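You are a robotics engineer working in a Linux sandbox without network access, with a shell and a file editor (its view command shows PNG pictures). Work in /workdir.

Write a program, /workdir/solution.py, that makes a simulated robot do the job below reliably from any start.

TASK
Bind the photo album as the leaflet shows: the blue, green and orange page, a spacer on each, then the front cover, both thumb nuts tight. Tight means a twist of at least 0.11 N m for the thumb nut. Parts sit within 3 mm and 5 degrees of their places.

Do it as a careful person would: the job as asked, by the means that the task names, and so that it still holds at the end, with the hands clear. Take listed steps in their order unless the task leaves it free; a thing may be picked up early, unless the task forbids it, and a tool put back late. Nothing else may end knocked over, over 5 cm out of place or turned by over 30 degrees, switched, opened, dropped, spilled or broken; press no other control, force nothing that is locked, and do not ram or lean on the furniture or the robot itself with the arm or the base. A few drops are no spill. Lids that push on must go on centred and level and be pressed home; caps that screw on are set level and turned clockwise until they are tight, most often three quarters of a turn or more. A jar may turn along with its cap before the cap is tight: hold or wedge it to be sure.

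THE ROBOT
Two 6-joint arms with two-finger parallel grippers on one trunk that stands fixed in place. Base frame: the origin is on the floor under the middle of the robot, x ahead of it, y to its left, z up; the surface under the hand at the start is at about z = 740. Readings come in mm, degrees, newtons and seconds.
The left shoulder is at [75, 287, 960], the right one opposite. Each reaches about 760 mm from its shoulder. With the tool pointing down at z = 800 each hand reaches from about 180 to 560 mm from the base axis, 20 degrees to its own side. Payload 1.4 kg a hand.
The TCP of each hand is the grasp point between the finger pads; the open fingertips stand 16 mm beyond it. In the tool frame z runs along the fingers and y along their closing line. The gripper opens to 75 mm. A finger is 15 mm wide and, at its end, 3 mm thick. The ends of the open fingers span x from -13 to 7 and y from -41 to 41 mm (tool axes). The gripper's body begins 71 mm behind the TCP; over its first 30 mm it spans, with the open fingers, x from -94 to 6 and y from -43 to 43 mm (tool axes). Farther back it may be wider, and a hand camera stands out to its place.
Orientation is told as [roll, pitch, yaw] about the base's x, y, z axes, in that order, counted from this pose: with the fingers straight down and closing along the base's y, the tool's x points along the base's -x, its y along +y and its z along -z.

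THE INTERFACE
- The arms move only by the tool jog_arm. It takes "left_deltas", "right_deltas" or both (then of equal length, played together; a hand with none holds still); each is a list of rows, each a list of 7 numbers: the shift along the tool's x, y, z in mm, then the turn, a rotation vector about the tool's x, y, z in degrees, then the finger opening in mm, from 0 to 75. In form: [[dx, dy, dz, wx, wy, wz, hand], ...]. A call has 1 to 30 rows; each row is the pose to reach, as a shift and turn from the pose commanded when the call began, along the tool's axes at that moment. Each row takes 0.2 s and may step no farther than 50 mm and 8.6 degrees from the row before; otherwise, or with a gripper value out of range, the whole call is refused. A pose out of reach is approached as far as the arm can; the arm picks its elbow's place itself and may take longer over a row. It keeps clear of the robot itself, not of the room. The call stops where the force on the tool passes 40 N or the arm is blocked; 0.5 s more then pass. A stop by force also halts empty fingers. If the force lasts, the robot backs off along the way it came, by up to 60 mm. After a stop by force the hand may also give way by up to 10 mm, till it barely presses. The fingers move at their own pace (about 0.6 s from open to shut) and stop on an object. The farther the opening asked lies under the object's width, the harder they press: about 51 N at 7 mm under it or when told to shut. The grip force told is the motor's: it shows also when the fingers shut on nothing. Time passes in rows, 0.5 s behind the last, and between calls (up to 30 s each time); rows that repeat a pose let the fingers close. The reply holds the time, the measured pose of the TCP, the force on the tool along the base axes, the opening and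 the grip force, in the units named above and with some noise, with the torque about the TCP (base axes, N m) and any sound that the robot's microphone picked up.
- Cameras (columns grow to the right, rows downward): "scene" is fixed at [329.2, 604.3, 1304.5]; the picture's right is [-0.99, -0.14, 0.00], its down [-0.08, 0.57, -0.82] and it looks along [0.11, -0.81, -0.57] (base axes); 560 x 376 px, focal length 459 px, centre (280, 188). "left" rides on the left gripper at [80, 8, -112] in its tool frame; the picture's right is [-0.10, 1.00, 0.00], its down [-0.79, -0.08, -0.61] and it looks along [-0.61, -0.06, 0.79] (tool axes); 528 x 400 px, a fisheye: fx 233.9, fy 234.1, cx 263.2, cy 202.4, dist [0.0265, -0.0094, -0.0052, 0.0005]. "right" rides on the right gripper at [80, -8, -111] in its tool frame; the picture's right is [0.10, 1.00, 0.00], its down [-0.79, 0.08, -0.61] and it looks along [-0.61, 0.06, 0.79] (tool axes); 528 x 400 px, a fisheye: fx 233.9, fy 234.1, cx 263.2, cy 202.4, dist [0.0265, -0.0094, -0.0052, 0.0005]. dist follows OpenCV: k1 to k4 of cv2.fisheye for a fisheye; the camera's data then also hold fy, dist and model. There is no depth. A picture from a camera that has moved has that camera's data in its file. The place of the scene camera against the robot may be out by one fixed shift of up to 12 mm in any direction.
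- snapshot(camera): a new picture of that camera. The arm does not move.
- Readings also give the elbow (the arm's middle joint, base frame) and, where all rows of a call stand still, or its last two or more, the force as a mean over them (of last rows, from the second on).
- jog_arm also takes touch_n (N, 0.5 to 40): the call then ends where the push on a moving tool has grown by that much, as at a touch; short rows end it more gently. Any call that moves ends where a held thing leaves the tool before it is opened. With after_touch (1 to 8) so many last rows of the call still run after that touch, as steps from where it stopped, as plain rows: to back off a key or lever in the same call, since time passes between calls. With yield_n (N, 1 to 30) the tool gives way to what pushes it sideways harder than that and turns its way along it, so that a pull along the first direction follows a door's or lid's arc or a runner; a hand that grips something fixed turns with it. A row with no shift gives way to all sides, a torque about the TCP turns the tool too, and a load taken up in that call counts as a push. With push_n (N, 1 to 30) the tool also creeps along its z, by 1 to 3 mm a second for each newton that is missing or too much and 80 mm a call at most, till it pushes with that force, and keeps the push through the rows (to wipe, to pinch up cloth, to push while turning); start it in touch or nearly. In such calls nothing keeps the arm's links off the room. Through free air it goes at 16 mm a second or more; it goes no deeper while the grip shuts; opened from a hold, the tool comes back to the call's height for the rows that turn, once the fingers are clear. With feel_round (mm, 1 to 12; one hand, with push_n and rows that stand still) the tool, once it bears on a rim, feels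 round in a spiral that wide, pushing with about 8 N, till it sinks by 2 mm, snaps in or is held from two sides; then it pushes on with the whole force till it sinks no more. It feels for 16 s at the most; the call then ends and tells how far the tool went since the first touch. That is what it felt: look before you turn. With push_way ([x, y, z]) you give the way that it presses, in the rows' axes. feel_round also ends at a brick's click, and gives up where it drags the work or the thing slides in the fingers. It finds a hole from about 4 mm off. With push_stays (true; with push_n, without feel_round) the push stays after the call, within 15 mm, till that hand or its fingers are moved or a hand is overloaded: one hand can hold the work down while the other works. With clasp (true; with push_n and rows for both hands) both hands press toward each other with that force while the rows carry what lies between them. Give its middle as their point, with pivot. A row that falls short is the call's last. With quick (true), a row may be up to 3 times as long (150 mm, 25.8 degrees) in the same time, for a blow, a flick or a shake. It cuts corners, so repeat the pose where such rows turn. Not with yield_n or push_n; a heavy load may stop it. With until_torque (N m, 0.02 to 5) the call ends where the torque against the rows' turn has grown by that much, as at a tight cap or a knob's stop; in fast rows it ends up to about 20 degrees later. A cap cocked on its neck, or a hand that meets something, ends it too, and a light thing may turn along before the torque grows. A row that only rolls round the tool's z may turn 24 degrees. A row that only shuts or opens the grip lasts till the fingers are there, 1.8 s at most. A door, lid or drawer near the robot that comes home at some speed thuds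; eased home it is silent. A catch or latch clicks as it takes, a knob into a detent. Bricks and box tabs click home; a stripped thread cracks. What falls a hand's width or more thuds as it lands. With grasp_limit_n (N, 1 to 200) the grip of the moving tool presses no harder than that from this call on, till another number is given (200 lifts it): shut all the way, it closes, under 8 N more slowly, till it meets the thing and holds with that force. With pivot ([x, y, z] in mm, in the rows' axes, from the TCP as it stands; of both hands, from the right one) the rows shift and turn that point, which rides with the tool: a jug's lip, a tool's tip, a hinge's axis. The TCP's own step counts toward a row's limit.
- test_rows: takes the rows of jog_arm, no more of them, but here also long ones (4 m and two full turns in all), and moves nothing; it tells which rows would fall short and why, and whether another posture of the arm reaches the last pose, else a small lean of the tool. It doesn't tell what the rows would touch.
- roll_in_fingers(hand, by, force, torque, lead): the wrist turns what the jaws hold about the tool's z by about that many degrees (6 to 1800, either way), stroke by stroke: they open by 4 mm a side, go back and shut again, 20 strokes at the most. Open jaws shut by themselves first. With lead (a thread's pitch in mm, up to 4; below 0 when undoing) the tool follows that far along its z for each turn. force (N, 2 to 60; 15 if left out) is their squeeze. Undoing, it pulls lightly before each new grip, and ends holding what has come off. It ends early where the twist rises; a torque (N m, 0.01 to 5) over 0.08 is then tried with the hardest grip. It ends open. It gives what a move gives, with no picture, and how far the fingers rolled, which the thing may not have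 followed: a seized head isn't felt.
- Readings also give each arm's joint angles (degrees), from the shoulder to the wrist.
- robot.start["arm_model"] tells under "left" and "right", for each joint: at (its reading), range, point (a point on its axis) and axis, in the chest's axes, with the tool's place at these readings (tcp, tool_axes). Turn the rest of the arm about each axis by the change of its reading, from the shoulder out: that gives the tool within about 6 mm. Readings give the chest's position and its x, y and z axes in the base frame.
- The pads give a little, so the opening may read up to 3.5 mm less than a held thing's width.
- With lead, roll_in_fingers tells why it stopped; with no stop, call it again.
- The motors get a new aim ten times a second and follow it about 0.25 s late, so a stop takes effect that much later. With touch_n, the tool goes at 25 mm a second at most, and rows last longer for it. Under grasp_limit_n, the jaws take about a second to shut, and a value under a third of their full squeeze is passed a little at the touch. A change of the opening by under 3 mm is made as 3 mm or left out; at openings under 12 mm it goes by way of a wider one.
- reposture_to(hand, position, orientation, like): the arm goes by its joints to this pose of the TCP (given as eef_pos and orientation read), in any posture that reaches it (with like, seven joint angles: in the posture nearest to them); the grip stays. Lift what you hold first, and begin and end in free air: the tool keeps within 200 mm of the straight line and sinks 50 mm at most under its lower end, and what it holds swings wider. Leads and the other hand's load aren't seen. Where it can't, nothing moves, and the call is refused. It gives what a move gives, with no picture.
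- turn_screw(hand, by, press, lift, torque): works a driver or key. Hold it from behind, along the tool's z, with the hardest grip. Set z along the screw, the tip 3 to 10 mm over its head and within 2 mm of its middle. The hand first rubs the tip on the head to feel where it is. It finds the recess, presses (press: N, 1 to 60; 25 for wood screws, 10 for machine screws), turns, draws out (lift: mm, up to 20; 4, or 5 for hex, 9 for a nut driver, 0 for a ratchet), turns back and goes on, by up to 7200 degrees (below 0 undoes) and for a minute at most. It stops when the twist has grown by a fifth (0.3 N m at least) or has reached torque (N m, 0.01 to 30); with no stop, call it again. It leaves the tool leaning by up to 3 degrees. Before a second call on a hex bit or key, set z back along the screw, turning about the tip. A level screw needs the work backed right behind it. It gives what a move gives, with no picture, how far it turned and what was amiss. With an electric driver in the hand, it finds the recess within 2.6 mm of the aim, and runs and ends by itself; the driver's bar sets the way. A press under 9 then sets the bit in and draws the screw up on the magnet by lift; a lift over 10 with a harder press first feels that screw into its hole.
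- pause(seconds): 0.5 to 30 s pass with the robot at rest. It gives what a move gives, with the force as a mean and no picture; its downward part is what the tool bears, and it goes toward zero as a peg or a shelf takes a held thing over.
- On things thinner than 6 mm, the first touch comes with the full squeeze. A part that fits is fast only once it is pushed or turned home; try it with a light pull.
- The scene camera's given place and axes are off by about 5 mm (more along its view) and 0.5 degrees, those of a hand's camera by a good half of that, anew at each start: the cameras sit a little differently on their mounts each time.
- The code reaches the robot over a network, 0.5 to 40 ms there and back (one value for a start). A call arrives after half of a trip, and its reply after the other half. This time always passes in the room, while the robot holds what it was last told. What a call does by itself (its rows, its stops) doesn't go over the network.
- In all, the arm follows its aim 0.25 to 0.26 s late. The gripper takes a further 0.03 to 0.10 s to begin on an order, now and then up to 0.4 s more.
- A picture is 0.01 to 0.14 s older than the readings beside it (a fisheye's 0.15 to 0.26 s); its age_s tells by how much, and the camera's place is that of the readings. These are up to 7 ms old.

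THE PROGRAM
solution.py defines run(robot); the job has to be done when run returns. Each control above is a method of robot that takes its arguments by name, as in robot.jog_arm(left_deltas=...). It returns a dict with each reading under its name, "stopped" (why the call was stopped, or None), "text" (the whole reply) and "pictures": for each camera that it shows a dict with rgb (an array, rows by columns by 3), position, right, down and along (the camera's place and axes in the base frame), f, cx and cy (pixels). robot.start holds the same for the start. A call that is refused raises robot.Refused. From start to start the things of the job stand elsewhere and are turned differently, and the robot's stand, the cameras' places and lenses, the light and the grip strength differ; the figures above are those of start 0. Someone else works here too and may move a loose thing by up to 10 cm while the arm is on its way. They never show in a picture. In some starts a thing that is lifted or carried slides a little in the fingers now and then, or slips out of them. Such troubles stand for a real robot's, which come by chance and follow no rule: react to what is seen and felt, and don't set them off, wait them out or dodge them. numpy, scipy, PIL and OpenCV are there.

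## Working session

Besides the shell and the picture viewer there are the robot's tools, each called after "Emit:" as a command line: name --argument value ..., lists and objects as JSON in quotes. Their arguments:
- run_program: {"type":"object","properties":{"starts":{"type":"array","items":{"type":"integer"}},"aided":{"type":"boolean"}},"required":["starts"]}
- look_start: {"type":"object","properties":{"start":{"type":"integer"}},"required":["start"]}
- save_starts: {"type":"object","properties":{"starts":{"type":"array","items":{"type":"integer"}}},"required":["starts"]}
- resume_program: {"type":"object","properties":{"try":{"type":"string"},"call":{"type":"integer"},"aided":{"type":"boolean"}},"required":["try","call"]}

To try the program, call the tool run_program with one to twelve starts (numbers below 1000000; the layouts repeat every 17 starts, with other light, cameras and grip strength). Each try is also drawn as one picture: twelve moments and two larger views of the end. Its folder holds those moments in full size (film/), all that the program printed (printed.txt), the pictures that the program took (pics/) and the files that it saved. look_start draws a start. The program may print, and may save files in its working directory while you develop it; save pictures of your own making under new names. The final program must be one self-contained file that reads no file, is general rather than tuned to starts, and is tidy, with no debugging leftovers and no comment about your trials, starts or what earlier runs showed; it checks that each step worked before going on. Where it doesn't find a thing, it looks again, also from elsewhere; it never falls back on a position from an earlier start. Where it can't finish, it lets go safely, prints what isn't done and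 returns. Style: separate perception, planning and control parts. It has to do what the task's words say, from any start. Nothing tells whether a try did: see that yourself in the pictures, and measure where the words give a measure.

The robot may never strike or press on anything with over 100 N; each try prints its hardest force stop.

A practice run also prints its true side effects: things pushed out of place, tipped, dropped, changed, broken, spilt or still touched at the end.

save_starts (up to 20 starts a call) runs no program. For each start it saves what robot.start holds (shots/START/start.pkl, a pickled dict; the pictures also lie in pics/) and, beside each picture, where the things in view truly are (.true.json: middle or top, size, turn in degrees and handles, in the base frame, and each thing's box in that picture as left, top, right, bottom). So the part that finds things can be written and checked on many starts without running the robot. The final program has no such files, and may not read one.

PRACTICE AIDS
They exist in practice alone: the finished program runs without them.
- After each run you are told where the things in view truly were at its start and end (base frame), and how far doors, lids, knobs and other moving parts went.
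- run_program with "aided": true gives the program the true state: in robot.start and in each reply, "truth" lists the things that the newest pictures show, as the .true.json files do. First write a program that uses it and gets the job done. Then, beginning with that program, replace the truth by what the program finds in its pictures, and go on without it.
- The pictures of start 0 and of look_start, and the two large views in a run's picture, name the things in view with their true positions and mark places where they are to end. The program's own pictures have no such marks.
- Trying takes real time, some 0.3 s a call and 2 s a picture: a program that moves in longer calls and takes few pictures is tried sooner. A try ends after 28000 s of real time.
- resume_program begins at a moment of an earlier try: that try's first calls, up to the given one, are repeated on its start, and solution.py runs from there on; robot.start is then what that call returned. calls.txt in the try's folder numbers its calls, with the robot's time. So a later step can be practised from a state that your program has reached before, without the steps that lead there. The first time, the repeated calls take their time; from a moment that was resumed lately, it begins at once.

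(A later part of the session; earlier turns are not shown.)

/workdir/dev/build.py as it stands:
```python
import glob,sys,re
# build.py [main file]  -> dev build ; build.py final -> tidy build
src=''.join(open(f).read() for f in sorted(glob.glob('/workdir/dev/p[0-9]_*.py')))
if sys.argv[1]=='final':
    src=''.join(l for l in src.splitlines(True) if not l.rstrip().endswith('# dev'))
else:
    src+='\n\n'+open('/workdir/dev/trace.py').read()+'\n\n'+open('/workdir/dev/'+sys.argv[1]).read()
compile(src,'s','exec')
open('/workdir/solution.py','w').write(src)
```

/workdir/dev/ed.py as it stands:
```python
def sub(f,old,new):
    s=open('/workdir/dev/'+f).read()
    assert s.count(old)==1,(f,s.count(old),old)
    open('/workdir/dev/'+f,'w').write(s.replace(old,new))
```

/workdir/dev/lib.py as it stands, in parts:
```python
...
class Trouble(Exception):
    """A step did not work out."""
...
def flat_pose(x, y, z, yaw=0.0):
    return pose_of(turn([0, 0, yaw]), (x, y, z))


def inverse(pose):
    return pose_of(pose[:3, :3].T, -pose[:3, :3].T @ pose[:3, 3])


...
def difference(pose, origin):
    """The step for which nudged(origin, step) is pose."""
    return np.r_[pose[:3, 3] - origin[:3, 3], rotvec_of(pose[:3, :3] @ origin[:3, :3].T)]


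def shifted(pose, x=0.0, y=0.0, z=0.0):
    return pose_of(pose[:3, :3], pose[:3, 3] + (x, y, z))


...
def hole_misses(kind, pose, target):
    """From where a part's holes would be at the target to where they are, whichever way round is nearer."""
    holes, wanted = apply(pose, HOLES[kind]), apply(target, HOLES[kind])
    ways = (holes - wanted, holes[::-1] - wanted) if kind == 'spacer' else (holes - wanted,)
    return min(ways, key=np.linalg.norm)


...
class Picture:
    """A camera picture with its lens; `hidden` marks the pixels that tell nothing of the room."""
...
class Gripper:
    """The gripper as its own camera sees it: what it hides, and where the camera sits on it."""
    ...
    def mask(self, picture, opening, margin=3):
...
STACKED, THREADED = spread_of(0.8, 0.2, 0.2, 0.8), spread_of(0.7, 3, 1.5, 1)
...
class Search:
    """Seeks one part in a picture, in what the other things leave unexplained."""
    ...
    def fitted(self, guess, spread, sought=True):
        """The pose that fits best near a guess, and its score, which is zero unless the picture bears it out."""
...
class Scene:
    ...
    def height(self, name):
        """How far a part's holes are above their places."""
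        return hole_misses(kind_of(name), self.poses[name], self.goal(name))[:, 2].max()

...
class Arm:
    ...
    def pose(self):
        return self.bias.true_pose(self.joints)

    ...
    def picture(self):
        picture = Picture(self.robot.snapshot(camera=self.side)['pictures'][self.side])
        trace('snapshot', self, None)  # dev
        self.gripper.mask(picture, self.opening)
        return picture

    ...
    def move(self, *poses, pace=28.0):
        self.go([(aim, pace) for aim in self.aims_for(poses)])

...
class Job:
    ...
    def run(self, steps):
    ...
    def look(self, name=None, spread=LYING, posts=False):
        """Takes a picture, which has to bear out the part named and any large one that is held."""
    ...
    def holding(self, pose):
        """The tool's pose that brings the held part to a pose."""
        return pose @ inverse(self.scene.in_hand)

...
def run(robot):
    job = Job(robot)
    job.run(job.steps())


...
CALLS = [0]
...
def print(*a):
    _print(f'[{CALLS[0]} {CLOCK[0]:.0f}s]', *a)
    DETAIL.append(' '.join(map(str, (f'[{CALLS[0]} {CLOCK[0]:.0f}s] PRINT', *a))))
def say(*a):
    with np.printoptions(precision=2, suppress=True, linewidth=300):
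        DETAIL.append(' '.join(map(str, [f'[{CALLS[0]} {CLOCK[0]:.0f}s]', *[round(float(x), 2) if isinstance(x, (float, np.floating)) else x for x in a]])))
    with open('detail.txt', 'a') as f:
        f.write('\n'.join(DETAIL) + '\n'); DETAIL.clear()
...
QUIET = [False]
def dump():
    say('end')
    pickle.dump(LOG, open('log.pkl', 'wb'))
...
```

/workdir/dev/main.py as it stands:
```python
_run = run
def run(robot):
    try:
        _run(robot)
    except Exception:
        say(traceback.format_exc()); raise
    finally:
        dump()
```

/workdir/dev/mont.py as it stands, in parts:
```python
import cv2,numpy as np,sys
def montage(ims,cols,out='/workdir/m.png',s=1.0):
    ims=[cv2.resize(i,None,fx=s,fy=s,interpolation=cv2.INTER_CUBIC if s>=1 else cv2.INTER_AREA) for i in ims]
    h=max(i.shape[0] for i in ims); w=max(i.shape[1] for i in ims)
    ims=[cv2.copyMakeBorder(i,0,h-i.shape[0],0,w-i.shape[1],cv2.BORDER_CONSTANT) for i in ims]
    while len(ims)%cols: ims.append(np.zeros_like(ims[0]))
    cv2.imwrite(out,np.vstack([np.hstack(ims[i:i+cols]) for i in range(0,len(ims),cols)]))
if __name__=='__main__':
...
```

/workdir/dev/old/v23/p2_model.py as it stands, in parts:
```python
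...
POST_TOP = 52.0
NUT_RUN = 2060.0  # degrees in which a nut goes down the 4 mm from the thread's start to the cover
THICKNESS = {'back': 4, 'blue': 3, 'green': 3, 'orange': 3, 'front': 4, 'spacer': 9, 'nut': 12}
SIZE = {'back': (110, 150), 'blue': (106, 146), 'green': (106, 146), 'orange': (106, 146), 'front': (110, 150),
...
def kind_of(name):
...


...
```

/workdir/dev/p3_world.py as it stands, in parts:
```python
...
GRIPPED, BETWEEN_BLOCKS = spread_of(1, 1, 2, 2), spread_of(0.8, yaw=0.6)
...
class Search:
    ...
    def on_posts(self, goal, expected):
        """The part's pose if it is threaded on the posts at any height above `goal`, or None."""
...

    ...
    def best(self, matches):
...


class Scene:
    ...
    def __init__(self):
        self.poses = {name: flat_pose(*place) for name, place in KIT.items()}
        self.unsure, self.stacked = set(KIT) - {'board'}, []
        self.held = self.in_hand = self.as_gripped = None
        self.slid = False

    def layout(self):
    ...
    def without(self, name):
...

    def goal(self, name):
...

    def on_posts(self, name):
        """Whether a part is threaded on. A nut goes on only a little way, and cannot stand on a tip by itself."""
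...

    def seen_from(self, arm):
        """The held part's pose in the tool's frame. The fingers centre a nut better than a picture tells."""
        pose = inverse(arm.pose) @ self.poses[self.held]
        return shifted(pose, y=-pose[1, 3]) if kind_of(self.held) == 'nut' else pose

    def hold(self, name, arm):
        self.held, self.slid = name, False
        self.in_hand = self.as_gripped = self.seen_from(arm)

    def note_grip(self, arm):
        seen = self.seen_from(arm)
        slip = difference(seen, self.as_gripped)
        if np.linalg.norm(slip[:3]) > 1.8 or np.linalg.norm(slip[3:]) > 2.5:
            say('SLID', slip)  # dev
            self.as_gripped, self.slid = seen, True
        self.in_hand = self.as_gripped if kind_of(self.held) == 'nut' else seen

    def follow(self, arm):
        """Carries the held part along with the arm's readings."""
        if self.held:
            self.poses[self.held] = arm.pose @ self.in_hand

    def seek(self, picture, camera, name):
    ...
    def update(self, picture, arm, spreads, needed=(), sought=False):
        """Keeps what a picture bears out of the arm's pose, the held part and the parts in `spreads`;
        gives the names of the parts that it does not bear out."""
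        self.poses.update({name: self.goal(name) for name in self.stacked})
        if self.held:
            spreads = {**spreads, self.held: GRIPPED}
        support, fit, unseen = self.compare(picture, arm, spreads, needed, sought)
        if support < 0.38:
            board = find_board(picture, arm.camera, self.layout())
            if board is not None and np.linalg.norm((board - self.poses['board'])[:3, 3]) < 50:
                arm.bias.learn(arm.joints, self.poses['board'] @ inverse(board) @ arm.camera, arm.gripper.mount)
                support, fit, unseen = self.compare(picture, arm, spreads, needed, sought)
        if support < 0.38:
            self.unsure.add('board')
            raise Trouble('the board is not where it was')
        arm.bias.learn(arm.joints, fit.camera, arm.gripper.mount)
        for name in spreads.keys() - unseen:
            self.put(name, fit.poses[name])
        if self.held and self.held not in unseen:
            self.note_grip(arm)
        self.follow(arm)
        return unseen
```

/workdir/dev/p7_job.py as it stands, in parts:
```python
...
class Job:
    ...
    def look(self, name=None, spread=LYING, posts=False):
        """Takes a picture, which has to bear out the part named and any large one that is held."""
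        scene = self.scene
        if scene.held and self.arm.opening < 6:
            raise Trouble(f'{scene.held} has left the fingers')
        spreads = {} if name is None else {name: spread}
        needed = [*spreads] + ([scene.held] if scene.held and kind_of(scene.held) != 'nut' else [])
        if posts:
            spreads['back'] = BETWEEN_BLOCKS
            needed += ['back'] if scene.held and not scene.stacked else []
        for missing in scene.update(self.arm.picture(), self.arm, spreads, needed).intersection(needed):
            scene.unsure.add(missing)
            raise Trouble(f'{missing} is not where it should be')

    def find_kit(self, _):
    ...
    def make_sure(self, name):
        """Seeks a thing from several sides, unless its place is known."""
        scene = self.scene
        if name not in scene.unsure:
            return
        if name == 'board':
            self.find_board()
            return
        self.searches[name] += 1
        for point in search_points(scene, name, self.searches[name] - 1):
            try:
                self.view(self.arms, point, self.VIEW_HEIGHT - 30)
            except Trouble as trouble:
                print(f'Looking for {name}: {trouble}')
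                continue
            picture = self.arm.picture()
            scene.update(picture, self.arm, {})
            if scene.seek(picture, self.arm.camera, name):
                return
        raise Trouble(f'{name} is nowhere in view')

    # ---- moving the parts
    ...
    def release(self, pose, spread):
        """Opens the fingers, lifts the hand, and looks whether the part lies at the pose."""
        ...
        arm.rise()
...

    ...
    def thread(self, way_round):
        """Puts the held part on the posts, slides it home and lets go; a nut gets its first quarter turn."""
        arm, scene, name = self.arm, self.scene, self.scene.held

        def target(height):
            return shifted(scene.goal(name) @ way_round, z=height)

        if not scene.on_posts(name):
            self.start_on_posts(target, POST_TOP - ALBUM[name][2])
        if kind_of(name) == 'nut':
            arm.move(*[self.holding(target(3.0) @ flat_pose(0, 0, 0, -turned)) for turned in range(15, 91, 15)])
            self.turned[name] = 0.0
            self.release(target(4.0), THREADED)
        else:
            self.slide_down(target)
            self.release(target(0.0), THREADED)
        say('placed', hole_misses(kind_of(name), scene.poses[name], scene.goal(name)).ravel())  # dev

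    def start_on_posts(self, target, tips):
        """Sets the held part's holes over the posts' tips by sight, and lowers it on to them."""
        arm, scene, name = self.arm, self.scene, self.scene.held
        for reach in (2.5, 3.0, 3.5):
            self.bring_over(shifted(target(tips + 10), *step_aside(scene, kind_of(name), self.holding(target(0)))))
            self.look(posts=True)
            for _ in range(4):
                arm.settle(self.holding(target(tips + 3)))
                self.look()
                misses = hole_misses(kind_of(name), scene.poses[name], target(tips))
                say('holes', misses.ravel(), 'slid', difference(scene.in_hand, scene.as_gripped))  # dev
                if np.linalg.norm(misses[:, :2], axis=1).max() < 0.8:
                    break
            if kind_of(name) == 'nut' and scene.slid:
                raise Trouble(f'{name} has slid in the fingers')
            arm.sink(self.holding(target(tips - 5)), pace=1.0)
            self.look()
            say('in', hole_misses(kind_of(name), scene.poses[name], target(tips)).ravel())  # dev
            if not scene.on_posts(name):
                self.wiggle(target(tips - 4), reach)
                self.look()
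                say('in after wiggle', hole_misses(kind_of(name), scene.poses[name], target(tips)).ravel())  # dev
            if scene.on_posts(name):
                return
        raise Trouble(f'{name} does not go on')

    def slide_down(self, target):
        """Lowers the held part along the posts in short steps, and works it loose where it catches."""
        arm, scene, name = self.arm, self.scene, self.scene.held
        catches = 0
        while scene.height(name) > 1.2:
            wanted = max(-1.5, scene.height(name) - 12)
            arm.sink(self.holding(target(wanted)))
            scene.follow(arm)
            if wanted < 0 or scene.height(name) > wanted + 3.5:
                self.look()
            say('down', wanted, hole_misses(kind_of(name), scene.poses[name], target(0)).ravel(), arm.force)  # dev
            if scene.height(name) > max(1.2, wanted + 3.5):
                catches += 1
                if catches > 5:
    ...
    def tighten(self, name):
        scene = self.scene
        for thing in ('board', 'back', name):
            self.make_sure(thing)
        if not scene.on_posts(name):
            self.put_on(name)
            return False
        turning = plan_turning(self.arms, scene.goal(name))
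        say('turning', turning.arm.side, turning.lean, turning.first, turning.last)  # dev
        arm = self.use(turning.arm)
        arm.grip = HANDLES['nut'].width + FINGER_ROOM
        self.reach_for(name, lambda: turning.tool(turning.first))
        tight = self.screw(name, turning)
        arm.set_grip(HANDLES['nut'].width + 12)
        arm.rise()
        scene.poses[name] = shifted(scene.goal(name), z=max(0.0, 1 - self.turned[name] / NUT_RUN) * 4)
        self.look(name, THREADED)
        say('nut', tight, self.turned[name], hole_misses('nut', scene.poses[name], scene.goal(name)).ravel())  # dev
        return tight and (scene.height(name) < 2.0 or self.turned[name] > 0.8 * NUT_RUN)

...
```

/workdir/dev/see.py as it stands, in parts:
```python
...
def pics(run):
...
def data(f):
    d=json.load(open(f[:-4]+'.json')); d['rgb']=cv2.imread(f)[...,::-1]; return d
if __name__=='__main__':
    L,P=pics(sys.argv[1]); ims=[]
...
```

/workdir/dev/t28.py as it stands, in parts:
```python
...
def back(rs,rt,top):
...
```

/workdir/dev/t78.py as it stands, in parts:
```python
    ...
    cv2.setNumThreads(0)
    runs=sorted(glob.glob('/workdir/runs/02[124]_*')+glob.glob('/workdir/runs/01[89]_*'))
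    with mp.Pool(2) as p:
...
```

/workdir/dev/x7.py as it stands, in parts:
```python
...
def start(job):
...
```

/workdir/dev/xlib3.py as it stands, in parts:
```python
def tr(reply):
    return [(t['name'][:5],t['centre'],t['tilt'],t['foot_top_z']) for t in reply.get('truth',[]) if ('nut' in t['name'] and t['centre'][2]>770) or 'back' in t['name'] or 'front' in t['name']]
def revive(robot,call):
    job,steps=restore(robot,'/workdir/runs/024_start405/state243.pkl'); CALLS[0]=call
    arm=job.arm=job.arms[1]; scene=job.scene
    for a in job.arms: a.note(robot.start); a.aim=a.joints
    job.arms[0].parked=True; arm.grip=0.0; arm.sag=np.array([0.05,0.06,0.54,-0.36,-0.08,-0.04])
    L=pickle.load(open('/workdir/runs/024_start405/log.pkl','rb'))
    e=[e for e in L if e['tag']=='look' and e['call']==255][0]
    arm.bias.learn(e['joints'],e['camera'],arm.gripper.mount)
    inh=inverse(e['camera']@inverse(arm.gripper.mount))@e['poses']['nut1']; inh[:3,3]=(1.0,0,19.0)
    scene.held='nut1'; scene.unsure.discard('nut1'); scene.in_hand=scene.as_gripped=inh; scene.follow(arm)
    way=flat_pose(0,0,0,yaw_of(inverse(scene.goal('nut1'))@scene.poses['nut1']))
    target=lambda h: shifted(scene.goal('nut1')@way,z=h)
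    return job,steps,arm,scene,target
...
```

```bash
cd /workdir/dev && export OMP_NUM_THREADS=1 OPENBLAS_NUM_THREADS=1 && cat > t80.py <<'E'
from load import *
import see,see2,glob,multiprocessing as mp
QUIET[0]=True
def slide(pic,cam,poses,n,start):
    s=Search(pic,cam,{k:v for k,v in poses.items() if k not in('camera',n)},n)
    ms=[s.fitted(shifted(start,z=-d),THREADED,sought=False) for d in (0,4,8)]
    b=max(ms,key=lambda m:m.score)
    return round(b.pose[2,3]-start[2,3],1),round(b.score,2),[(round(m.pose[2,3]-start[2,3],1),round(m.score,2)) for m in ms]
def one(run):
    try: L,P=see.pics(run)
    except Exception: return []
    out=[]; lastcall=None
    for e in L:
        if e['tag']!='look' or not (e['held'] and 'nut' in e['held']): continue
        if e['call']==lastcall or e['call'] not in P: continue
        lastcall=e['call']; n=e['held']
        pic=Picture(see.data(P[e['call']])); Gripper(e['mount']).mask(pic,e['opening'])
        out.append((run[-12:],n,e['call'],'back' in e['stats'],*slide(pic,e['camera'],e['poses'],n,e['before'][n])))
    return out
if __name__=='__main__':
    cv2.setNumThreads(0)
    runs=sorted(glob.glob('/workdir/runs/02[124]_*')+glob.glob('/workdir/runs/01[89]_*'))
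    with mp.Pool(2) as p: R=sum(p.map(one,runs,1),[])
    pickle.dump(R,open('slides.pkl','wb'))
    z=np.array([r[4] for r in R if r[5]>0]); sys.stdout.write(f'{len(R)} {len(z)} {np.percentile(z,[0,2,5,25,50,75,95,98,100])}\n')
    for r in R:
        if abs(r[4])>1.6 or r[5]==0: sys.stdout.write(' '.join(map(str,r)).replace('np.float64','')+'\n')
E
time python t80.py
```

```text
365 365 [-9.1  -4.07 -2.6  -0.6  -0.2   0.2   0.6   0.9   1.9 ]
018_start173 nut2 345 False -1.9 1.59 [((-1.7), (1.57)), ((-1.9), (1.59)), ((-10.4), (0.95))]
019_start174 nut2 453 True -2.6 1.22 [((1.5), (1.01)), ((-2.6), (1.22)), ((-6.9), (0.0))]
019_start174 nut2 457 False -1.9 1.52 [((-1.3), (1.51)), ((-1.9), (1.52)), ((-9.7), (0.81))]
019_start174 nut2 459 False -1.9 1.48 [((-1.5), (1.47)), ((-1.9), (1.48)), ((-9.6), (0.76))]
019_start174 nut2 461 False -2.1 1.44 [((-1.4), (1.44)), ((-2.1), (1.44)), ((-9.6), (0.78))]
021_start204 nut2 322 True -8.9 1.53 [((-0.5), (0.92)), ((-0.7), (0.93)), ((-8.9), (1.53))]
021_start204 nut2 324 False -8.9 1.39 [((-0.6), (1.0)), ((-0.8), (1.0)), ((-8.9), (1.39))]
021_start204 nut2 326 False -8.9 1.43 [((-0.6), (0.99)), ((-0.9), (1.02)), ((-8.9), (1.43))]
021_start204 nut2 328 False -9.1 1.4 [((-0.7), (1.04)), ((-1.0), (1.06)), ((-9.1), (1.4))]
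021_start205 nut2 407 True -3.9 1.15 [((0.7), (1.07)), ((-3.9), (1.15)), ((-9.1), (0.97))]
021_start205 nut2 409 False -3.8 1.19 [((-1.3), (1.12)), ((-3.8), (1.19)), ((-8.5), (1.02))]
021_start205 nut2 411 False -4.1 1.12 [((-1.1), (1.11)), ((-4.1), (1.12)), ((-8.3), (0.95))]
021_start205 nut2 413 False -3.7 1.22 [((-0.1), (1.05)), ((-3.7), (1.22)), ((-8.8), (0.97))]
021_start205 nut2 418 False -3.8 1.23 [((-1.2), (1.1)), ((-3.8), (1.23)), ((-8.9), (0.96))]
021_start205 nut2 420 False -4.0 1.13 [((-1.2), (1.1)), ((-4.0), (1.13)), ((-8.3), (0.91))]
021_start205 nut2 424 False -3.6 1.16 [((-1.2), (1.12)), ((-3.6), (1.16)), ((-8.9), (0.93))]
021_start205 nut2 427 True -4.1 1.13 [((0.5), (1.13)), ((-4.1), (1.13)), ((-8.5), (0.96))]
021_start205 nut2 429 False -4.1 1.15 [((-1.4), (1.12)), ((-4.1), (1.15)), ((-8.9), (0.93))]
021_start205 nut2 431 False -4.1 1.17 [((-0.8), (1.13)), ((-4.1), (1.17)), ((-8.8), (0.93))]
021_start205 nut2 433 False -1.8 1.1 [((-1.8), (1.1)), ((-4.2), (1.07)), ((-8.8), (0.86))]
021_start205 nut2 435 False -4.0 1.19 [((-1.3), (1.11)), ((-4.0), (1.19)), ((-8.9), (0.98))]
021_start206 nut1 247 False 1.9 1.19 [((1.9), (1.19)), ((-2.0), (0.93)), ((-7.1), (0.67))]
021_start218 nut1 299 False -2.3 1.13 [((0.2), (0.99)), ((-2.3), (1.13)), ((-8.3), (0.0))]
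021_start218 nut1 301 False -2.3 1.02 [((0.0), (0.99)), ((-2.3), (1.02)), ((-8.0), (0.71))]
021_start220 nut1 277 False -2.5 1.2 [((1.1), (1.08)), ((-2.5), (1.2)), ((-7.5), (0.97))]
021_start220 nut1 279 False -2.6 1.16 [((-2.2), (1.14)), ((-2.6), (1.16)), ((-7.7), (0.97))]
021_start220 nut1 281 False -2.6 1.21 [((-2.2), (1.2)), ((-2.6), (1.21)), ((-7.5), (0.87))]
021_start220 nut1 283 False -2.6 1.13 [((1.2), (1.02)), ((-2.6), (1.13)), ((-8.2), (1.0))]
021_start220 nut1 285 False -2.5 1.11 [((0.3), (1.03)), ((-2.5), (1.11)), ((-8.4), (0.95))]
022_start303 nut1 243 False -3.0 1.09 [((0.5), (1.06)), ((-3.0), (1.09)), ((-8.8), (0.94))]
022_start303 nut1 245 False -1.7 1.26 [((-0.5), (1.19)), ((-1.7), (1.26)), ((-9.3), (0.97))]
024_start405 nut1 255 False -2.7 1.04 [((0.0), (0.9)), ((-2.7), (1.04)), ((-9.7), (0.77))]
024_start405 nut1 257 False -2.5 1.15 [((-1.5), (1.08)), ((-2.5), (1.15)), ((-9.8), (0.8))]
024_start405 nut1 259 False -2.9 1.1 [((-1.2), (1.07)), ((-2.9), (1.1)), ((-9.7), (0.71))]
real	2m14.793s
user	4m18.906s
sys	0m7.154s
```

```bash
cd /workdir/dev && cat xlib3.py > x11.py; cat >> x11.py <<'E'
def run(robot):
    job,steps,arm,scene,target=revive(robot,238)
    def show(tag):
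        job.look(); r=robot.pause(seconds=0.5); CALLS[0]+=1
        print(tag,hole_misses('nut',scene.poses['nut1'],target(8)).ravel().round(2),r['right_wrist_force'],tr(r))
    show('start')
    for rep in range(2):
      for d in ((0,-8,0),(0,0,0),(8,0,0),(0,0,0)):
        h=scene.height('nut1')
        arm.move(job.holding(shifted(target(h),*d)),pace=2.0); show(f'tug {d}')
      arm.move(job.holding(target(h-4)),pace=2.0); show('press')
    dump()
E
python build.py x11.py
```

```text
(no output)
```

Emit:
resume_program --try "023_start405" --call 238 --aided true

```text
start 405: the program ran to its end; ended at 549 s after 32 calls; force stops 0; side effects: album nut is still touched; picture: runs/026_start405/film.png
truly, at the start (base frame, mm): album page middle [462.0, 30.0, 762.0], turned -90.0 degrees; album spacer middle [314.0, -105.0, 753.0], turned -90.0 degrees; album page middle [462.0, 235.0, 762.0], turned -90.0 degrees; album spacer middle [314.0, -155.0, 753.0], turned -90.0 degrees; album page middle [312.0, 235.0, 762.0], turned -90.0 degrees; album spacer middle [314.0, -205.0, 753.0], turned -90.0 degrees; front cover middle [473.0, -173.0, 763.0], turned 65.0 degrees; thumb nut middle [279.0, -265.0, 755.0], turned -90.0 degrees; thumb nut middle [339.0, -265.0, 755.0], turned -90.0 degrees; back cover middle [314.0, 30.0, 775.0], turned -90.0 degrees; photo album project board middle [384.0, 20.0, 748.0], turned -90.0 degrees; photo album leaflet middle [671.0, 47.0, 873.0], turned -90.0 degrees
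truly, at the end (base frame, mm): album page middle [315.0, 30.0, 759.0], turned -91.0 degrees; album spacer middle [315.0, 94.0, 760.0], turned -90.0 degrees; album page middle [315.0, 30.0, 770.0], turned -90.0 degrees; album spacer middle [315.0, 94.0, 772.0], turned -90.0 degrees; album page middle [315.0, 31.0, 782.0], turned -91.0 degrees; album spacer middle [315.0, 94.0, 784.0], turned -90.0 degrees; front cover middle [315.0, 30.0, 795.0], turned -90.0 degrees; thumb nut middle [282.0, 95.0, 803.0], turned 37.0 degrees; thumb nut middle [339.0, -265.0, 755.0], turned -90.0 degrees; back cover middle [314.0, 30.0, 775.0], turned -90.0 degrees; photo album project board middle [384.0, 20.0, 748.0], turned -90.0 degrees; photo album leaflet middle [671.0, 47.0, 873.0], turned -90.0 degrees
[240 0s] start [0.27 1.33 0.72] [-0.4, -1.5, 1.3] [('front', [315.0, 30.0, 795.0], 0, [787.0, 804.0]), ('thumb', [282.0, 95.0, 804.0], 0, [797.0, 810.0]), ('back ', [314.0, 30.0, 775.0], 0, [749.0, 801.0])]
[243 519s] tug (0, -8, 0) [0.33 1.18 0.81] [-0.1, 0.6, 1.0] [('front', [315.0, 30.0, 795.0], 1, [787.0, 804.0]), ('thumb', [282.0, 94.0, 804.0], 0, [797.0, 810.0]), ('back ', [314.0, 30.0, 775.0], 0, [749.0, 801.0])]
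[246 523s] tug (0, 0, 0) [0.22 1.26 0.64] [-0.7, -1.2, 0.0] [('front', [314.0, 30.0, 796.0], 0, [788.0, 804.0]), ('thumb', [282.0, 95.0, 804.0], 0, [797.0, 810.0]), ('back ', [314.0, 30.0, 775.0], 0, [749.0, 801.0])]
[249 526s] tug (8, 0, 0) [0.28 1.14 0.91] [-2.2, -0.8, 0.2] [('front', [315.0, 30.0, 795.0], 0, [787.0, 804.0]), ('thumb', [282.0, 95.0, 804.0], 0, [797.0, 810.0]), ('back ', [314.0, 30.0, 775.0], 0, [749.0, 801.0])]
[252 529s] tug (0, 0, 0) [0.29 1.15 0.92] [1.3, 0.8, 1.2] [('front', [315.0, 30.0, 795.0], 1, [787.0, 804.0]), ('thumb', [282.0, 95.0, 804.0], 0, [797.0, 810.0]), ('back ', [314.0, 30.0, 775.0], 0, [749.0, 801.0])]
[255 532s] press [0.27 1.18 0.8 ] [0.3, -2.7, 3.0] [('front', [315.0, 30.0, 795.0], 0, [787.0, 804.0]), ('thumb', [282.0, 95.0, 803.0], 0, [797.0, 810.0]), ('back ', [314.0, 30.0, 775.0], 0, [749.0, 801.0])]
[258 535s] tug (0, -8, 0) [0.3  1.15 0.83] [0.7, 1.6, 1.6] [('front', [315.0, 30.0, 795.0], 1, [787.0, 804.0]), ('thumb', [282.0, 94.0, 804.0], 0, [798.0, 810.0]), ('back ', [314.0, 30.0, 775.0], 0, [749.0, 801.0])]
[261 538s] tug (0, 0, 0) [0.34 1.42 0.75] [-1.0, -1.4, 0.6] [('front', [315.0, 30.0, 795.0], 0, [787.0, 804.0]), ('thumb', [282.0, 95.0, 804.0], 0, [797.0, 810.0]), ('back ', [314.0, 30.0, 775.0], 0, [749.0, 801.0])]
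[264 541s] tug (8, 0, 0) [0.42 1.18 1.03] [-3.0, -1.1, 0.1] [('front', [315.0, 30.0, 795.0], 1, [787.0, 804.0]), ('thumb', [282.0, 95.0, 804.0], 0, [798.0, 810.0]), ('back ', [314.0, 30.0, 775.0], 0, [749.0, 801.0])]
[267 544s] tug (0, 0, 0) [0.31 1.41 0.83] [0.5, 0.3, 1.6] [('front', [315.0, 30.0, 795.0], 1, [787.0, 804.0]), ('thumb', [282.0, 94.0, 804.0], 0, [797.0, 810.0]), ('back ', [314.0, 30.0, 775.0], 0, [749.0, 801.0])]
[270 548s] press [0.26 1.27 0.81] [0.2, 0.8, 4.0] [('front', [315.0, 30.0, 795.0], 0, [787.0, 804.0]), ('thumb', [282.0, 95.0, 803.0], 0, [797.0, 809.0]), ('back ', [314.0, 30.0, 775.0], 0, [749.0, 801.0])]
```

```bash
cd /workdir/dev && python - <<'E'
from ed import sub
sub('p3_world.py', """        self.held = self.in_hand = self.as_gripped = None
        self.slid = False
""", """        self.held = self.in_hand = self.as_gripped = None
""")
sub('p3_world.py', '''    def seen_from(self, arm):
        """The held part's pose in the tool's frame. The fingers centre a nut better than a picture tells."""
        pose = inverse(arm.pose) @ self.poses[self.held]
        return shifted(pose, y=-pose[1, 3]) if kind_of(self.held) == 'nut' else pose

    def hold(self, name, arm):
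        self.held, self.slid = name, False
        self.in_hand = self.as_gripped = self.seen_from(arm)

    def note_grip(self, arm):
        seen = self.seen_from(arm)
        slip = difference(seen, self.as_gripped)
        if np.linalg.norm(slip[:3]) > 1.8 or np.linalg.norm(slip[3:]) > 2.5:
            say('SLID', slip)  # dev
            self.as_gripped, self.slid = seen, True
        self.in_hand = self.as_gripped if kind_of(self.held) == 'nut' else seen
''', '''    def hold(self, name, arm, lower=0.0):
        """Notes a part as held where it is, or that much lower. The fingers centre a nut better than pictures tell."""
        pose = inverse(arm.pose) @ shifted(self.poses[name], z=-lower)
        self.held = name
        self.in_hand = self.as_gripped = shifted(pose, y=-pose[1, 3]) if kind_of(name) == 'nut' else pose
        self.follow(arm)

    def watched(self):
        """The held part, if it is large enough for each picture to tell how it sits in the fingers."""
        return [self.held] if self.held and kind_of(self.held) != 'nut' else []

    def note_grip(self, arm):
        self.in_hand = inverse(arm.pose) @ self.poses[self.held]
        slip = difference(self.in_hand, self.as_gripped)
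        if np.linalg.norm(slip[:3]) > 1.8 or np.linalg.norm(slip[3:]) > 2.5:
            say('SLID', slip)  # dev
            self.as_gripped = self.in_hand

    def slide_of_nut(self, picture, camera):
        """Roughly how far the held nut has slid down. Its rims look alike, so several depths are tried."""
        search, noted = Search(picture, camera, self.without(self.held), self.held), self.poses[self.held]
        pose = search.best(search.fitted(shifted(noted, z=-depth), THREADED, sought=False) for depth in (0, 4, 8))
        return 0.0 if pose is None else noted[2, 3] - pose[2, 3]
''')
sub('p3_world.py', """        if self.held:
            spreads = {**spreads, self.held: GRIPPED}
""", """        spreads = {**spreads, **dict.fromkeys(self.watched(), GRIPPED)}
""")
sub('p3_world.py', """        if self.held and self.held not in unseen:
""", """        if self.watched() and self.held not in unseen:
""")
sub('p7_job.py', '''        """Takes a picture, which has to bear out the part named and any large one that is held."""''',
 '''        """Takes and gives a picture, which has to bear out the part named and any large one that is held."""''')
sub('p7_job.py', """        needed = [*spreads] + ([scene.held] if scene.held and kind_of(scene.held) != 'nut' else [])
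""", """        needed = [*spreads, *scene.watched()]
""")
sub('p7_job.py', """        for missing in scene.update(self.arm.picture(), self.arm, spreads, needed).intersection(needed):
            scene.unsure.add(missing)
            raise Trouble(f'{missing} is not where it should be')
""", """        picture = self.arm.picture()
        for missing in scene.update(picture, self.arm, spreads, needed).intersection(needed):
            scene.unsure.add(missing)
            raise Trouble(f'{missing} is not where it should be')
        return picture
""")
sub('p7_job.py', """            self.look(posts=True)
            for _ in range(4):
""", """            picture = self.look(posts=True)
            slide = scene.slide_of_nut(picture, arm.camera) if kind_of(name) == 'nut' else 0.0
            say('slide', slide)  # dev
            if slide > 4.5:
                scene.hold(name, arm, lower=slide)
                raise Trouble(f'{name} has slid in the fingers')
            for _ in range(4):
""")
sub('p7_job.py', """            if kind_of(name) == 'nut' and scene.slid:
                raise Trouble(f'{name} has slid in the fingers')
""", "")
sub('p7_job.py', """            if scene.on_posts(name):
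                return
        raise Trouble(f'{name} does not go on')
""", '''            if scene.on_posts(name):
                return
            if kind_of(name) == 'nut' and self.held_by_post():
                scene.hold(name, arm, lower=scene.height(name) - THREAD_START)
                return
        raise Trouble(f'{name} does not go on')

    def held_by_post(self):
        """Draws the held nut sideways and tells whether the post holds it back. A nut that has slid down in the
        fingers seems to stand on the tip when it is on, and lifting it then would lift the album."""
        scene = self.scene
        before = scene.poses[scene.held]
        self.arm.move(self.holding(shifted(before, *scene.poses['back'][:3, :3] @ (0, -14, 0))), pace=2.0)
        self.look()
        say('TUG', difference(scene.poses[scene.held], before), self.arm.force)  # dev
        return np.linalg.norm(difference(scene.poses[scene.held], before)[:2]) < 4.0
''')
sub('p2_model.py', """NUT_RUN = 2060.0  # degrees in which a nut goes down the 4 mm from the thread's start to the cover
""", """THREAD_START = 4.0  # above the front cover; a nut slides down that far
NUT_RUN = 2060.0  # degrees in which it goes on from there to the cover
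""")
sub('p7_job.py', """            arm.move(*[self.holding(target(3.0) @ flat_pose(0, 0, 0, -turned)) for turned in range(15, 91, 15)])
            self.turned[name] = 0.0
            self.release(target(4.0), THREADED)
""", """            pressed = target(THREAD_START - 1)
            arm.move(*[self.holding(pressed @ flat_pose(0, 0, 0, -turned)) for turned in range(15, 91, 15)])
            self.turned[name] = 0.0
            self.release(target(THREAD_START), THREADED)
""")
sub('p7_job.py', "z=max(0.0, 1 - self.turned[name] / NUT_RUN) * 4)", "z=max(0.0, 1 - self.turned[name] / NUT_RUN) * THREAD_START)")
E
grep -n "slid\b\|seen_from" p*.py
sed -i 's/^def revive(robot,call):/def revive(robot,call,at=(1.0,0,19.0)):/; s/inh\[:3,3\]=(1.0,0,19.0)/inh[:3,3]=at/' xlib3.py
cat xlib3.py > x11.py; cat >> x11.py <<'E'
def run(robot):
    on=robot.start['t']<530
    job,steps,arm,scene,target=revive(robot,238,(1.0,0,19.0) if on else (2.2,0,17.6))
    def show(tag):
        job.look(); r=robot.pause(seconds=0.5); CALLS[0]+=1
        print(tag,hole_misses('nut',scene.poses['nut1'],target(8)).ravel().round(2),r['right_wrist_force'],tr(r))
    job.look()
    if not on: arm.aim=[e for e in pickle.load(open('/workdir/runs/024_start405/log.pkl','rb')) if e['tag']=='jog' and e['call']==256][0]['aim']
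    show('start')
    held=job.held_by_post(); show(f'tug {held}')
    if held: scene.hold('nut1',arm,lower=scene.height('nut1')-THREAD_START)
    print('on posts',scene.on_posts('nut1'))
    job.thread(inverse(scene.goal('nut1'))@target(0)); 
    r=robot.pause(seconds=0.5); CALLS[0]+=1; print(tr(r))
    job.run(steps[1:2]); dump()
E
python build.py x11.py
```

```text
p3_world.py:233:        """Roughly how far the held nut has slid down. Its rims look alike, so several depths are tried."""
p7_job.py:279:                raise Trouble(f'{name} has slid in the fingers')
p7_job.py:284:                say('holes', misses.ravel(), 'slid', difference(scene.in_hand, scene.as_gripped))  # dev
p7_job.py:302:        """Draws the held nut sideways and tells whether the post holds it back. A nut that has slid down in the
```

Emit:
resume_program --try "023_start405" --call 238 --aided true

```text
start 405: the program ran to its end; ended at 656 s after 65 calls; force stops 0; side effects: none; picture: runs/027_start405/film.png
truly, at the start (base frame, mm): album page middle [462.0, 30.0, 762.0], turned -90.0 degrees; album spacer middle [314.0, -105.0, 753.0], turned -90.0 degrees; album page middle [462.0, 235.0, 762.0], turned -90.0 degrees; album spacer middle [314.0, -155.0, 753.0], turned -90.0 degrees; album page middle [312.0, 235.0, 762.0], turned -90.0 degrees; album spacer middle [314.0, -205.0, 753.0], turned -90.0 degrees; front cover middle [473.0, -173.0, 763.0], turned 65.0 degrees; thumb nut middle [279.0, -265.0, 755.0], turned -90.0 degrees; thumb nut middle [339.0, -265.0, 755.0], turned -90.0 degrees; back cover middle [314.0, 30.0, 775.0], turned -90.0 degrees; photo album project board middle [384.0, 20.0, 748.0], turned -90.0 degrees; photo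 album leaflet middle [671.0, 47.0, 873.0], turned -90.0 degrees
truly, at the end (base frame, mm): album page middle [315.0, 30.0, 759.0], turned -90.0 degrees; album spacer middle [316.0, 94.0, 760.0], turned -91.0 degrees; album page middle [315.0, 30.0, 771.0], turned -91.0 degrees; album spacer middle [315.0, 94.0, 772.0], turned -91.0 degrees; album page middle [315.0, 30.0, 783.0], turned -91.0 degrees; album spacer middle [315.0, 94.0, 784.0], turned -90.0 degrees; front cover middle [315.0, 30.0, 796.0], turned -90.0 degrees; thumb nut middle [282.0, 94.0, 799.0], turned 4.0 degrees; thumb nut middle [339.0, -265.0, 755.0], turned -90.0 degrees; yellow rainbow t-shirt middle [494.0, -499.0, 773.0], its own corners (two of the hem, then the upper outer ends) [[428.0, -502.0, 741.0], [484.0, -504.0, 741.0], [522.0, -597.0, 741.0], [436.0, -421.0, 746.0]], the middle of its top edge [577.0, -505.0, 742.0], 20% lying open; back cover middle [314.0, 30.0, 775.0], turned -91.0 degrees; photo album project board middle [384.0, 20.0, 748.0], turned -90.0 degrees
[241 0s] start [0.24 1.26 0.74] [-0.4, -1.5, 1.4] [('front', [315.0, 30.0, 795.0], 0, [787.0, 804.0]), ('thumb', [282.0, 95.0, 804.0], 0, [797.0, 810.0]), ('back ', [314.0, 30.0, 775.0], 0, [749.0, 801.0])]
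[245 520s] tug True [0.03 0.99 0.67] [-0.8, 2.7, 0.4] [('front', [315.0, 29.0, 795.0], 1, [787.0, 804.0]), ('thumb', [282.0, 93.0, 804.0], 0, [798.0, 810.0]), ('back ', [314.0, 29.0, 775.0], 0, [749.0, 801.0])]
[245 520s] on posts True
[250 529s] [('front', [314.0, 29.0, 795.0], 1, [787.0, 804.0]), ('thumb', [282.0, 94.0, 803.0], 0, [797.0, 809.0]), ('back ', [314.0, 30.0, 775.0], 0, [749.0, 801.0])]
[303 656s] The album is bound.
```

Emit:
resume_program --try "024_start405" --call 257 --aided true

```text
start 405: the program ran to its end; ended at 720 s after 75 calls; force stops 0; side effects: none; picture: runs/028_start405/film.png
truly, at the start (base frame, mm): album page middle [462.0, 30.0, 762.0], turned -90.0 degrees; album spacer middle [314.0, -105.0, 753.0], turned -90.0 degrees; album page middle [462.0, 235.0, 762.0], turned -90.0 degrees; album spacer middle [314.0, -155.0, 753.0], turned -90.0 degrees; album page middle [312.0, 235.0, 762.0], turned -90.0 degrees; album spacer middle [314.0, -205.0, 753.0], turned -90.0 degrees; front cover middle [473.0, -173.0, 763.0], turned 65.0 degrees; thumb nut middle [279.0, -265.0, 755.0], turned -90.0 degrees; thumb nut middle [339.0, -265.0, 755.0], turned -90.0 degrees; back cover middle [314.0, 30.0, 775.0], turned -90.0 degrees; photo album project board middle [384.0, 20.0, 748.0], turned -90.0 degrees; photo album leaflet middle [671.0, 47.0, 873.0], turned -90.0 degrees
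truly, at the end (base frame, mm): album page middle [316.0, 30.0, 759.0], turned -90.0 degrees; album spacer middle [315.0, 93.0, 760.0], turned -91.0 degrees; album page middle [315.0, 30.0, 771.0], turned -90.0 degrees; album spacer middle [316.0, 93.0, 772.0], turned -90.0 degrees; album page middle [316.0, 30.0, 783.0], turned -90.0 degrees; album spacer middle [316.0, 94.0, 784.0], turned -90.0 degrees; front cover middle [315.0, 29.0, 796.0], turned -90.0 degrees; thumb nut middle [282.0, 94.0, 799.0], turned 12.0 degrees; thumb nut middle [339.0, -265.0, 755.0], turned -90.0 degrees; yellow rainbow t-shirt middle [494.0, -499.0, 773.0], its own corners (two of the hem, then the upper outer ends) [[428.0, -502.0, 741.0], [484.0, -504.0, 741.0], [522.0, -597.0, 741.0], [436.0, -421.0, 746.0]], the middle of its top edge [577.0, -505.0, 742.0], 20% lying open; back cover middle [314.0, 30.0, 775.0], turned -91.0 degrees; photo album project board middle [384.0, 20.0, 748.0], turned -90.0 degrees
[241 0s] start [0.32 0.09 1.76] [0.0, -0.2, 3.7] [('front', [315.0, 29.0, 795.0], 0, [787.0, 804.0]), ('thumb', [281.0, 92.0, 807.0], 1, [801.0, 813.0]), ('back ', [315.0, 29.0, 775.0], 0, [749.0, 801.0])]
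[245 557s] tug False [  0.   -13.27   1.39] [0.2, 0.6, -0.5] [('front', [315.0, 29.0, 795.0], 1, [787.0, 804.0]), ('thumb', [281.0, 78.0, 807.0], 1, [801.0, 813.0]), ('back ', [315.0, 29.0, 775.0], 0, [749.0, 801.0])]
[245 557s] on posts False
[261 591s] [('front', [315.0, 30.0, 795.0], 1, [787.0, 804.0]), ('thumb', [281.0, 95.0, 803.0], 0, [797.0, 809.0]), ('back ', [314.0, 30.0, 775.0], 0, [749.0, 801.0])]
[313 720s] The album is bound.
```

```bash
cd /workdir/dev && mkdir -p old/v24 && cp p[0-9]_*.py old/v24/ && python build.py final && awk 'length>120{print FILENAME":"NR": "length}' ../solution.py; cp ../solution.py old/v24/final.py; sed -i '/ATTEMPTS = 6  # dev/d' p7_job.py && python build.py main.py
```

```text
(no output)
```

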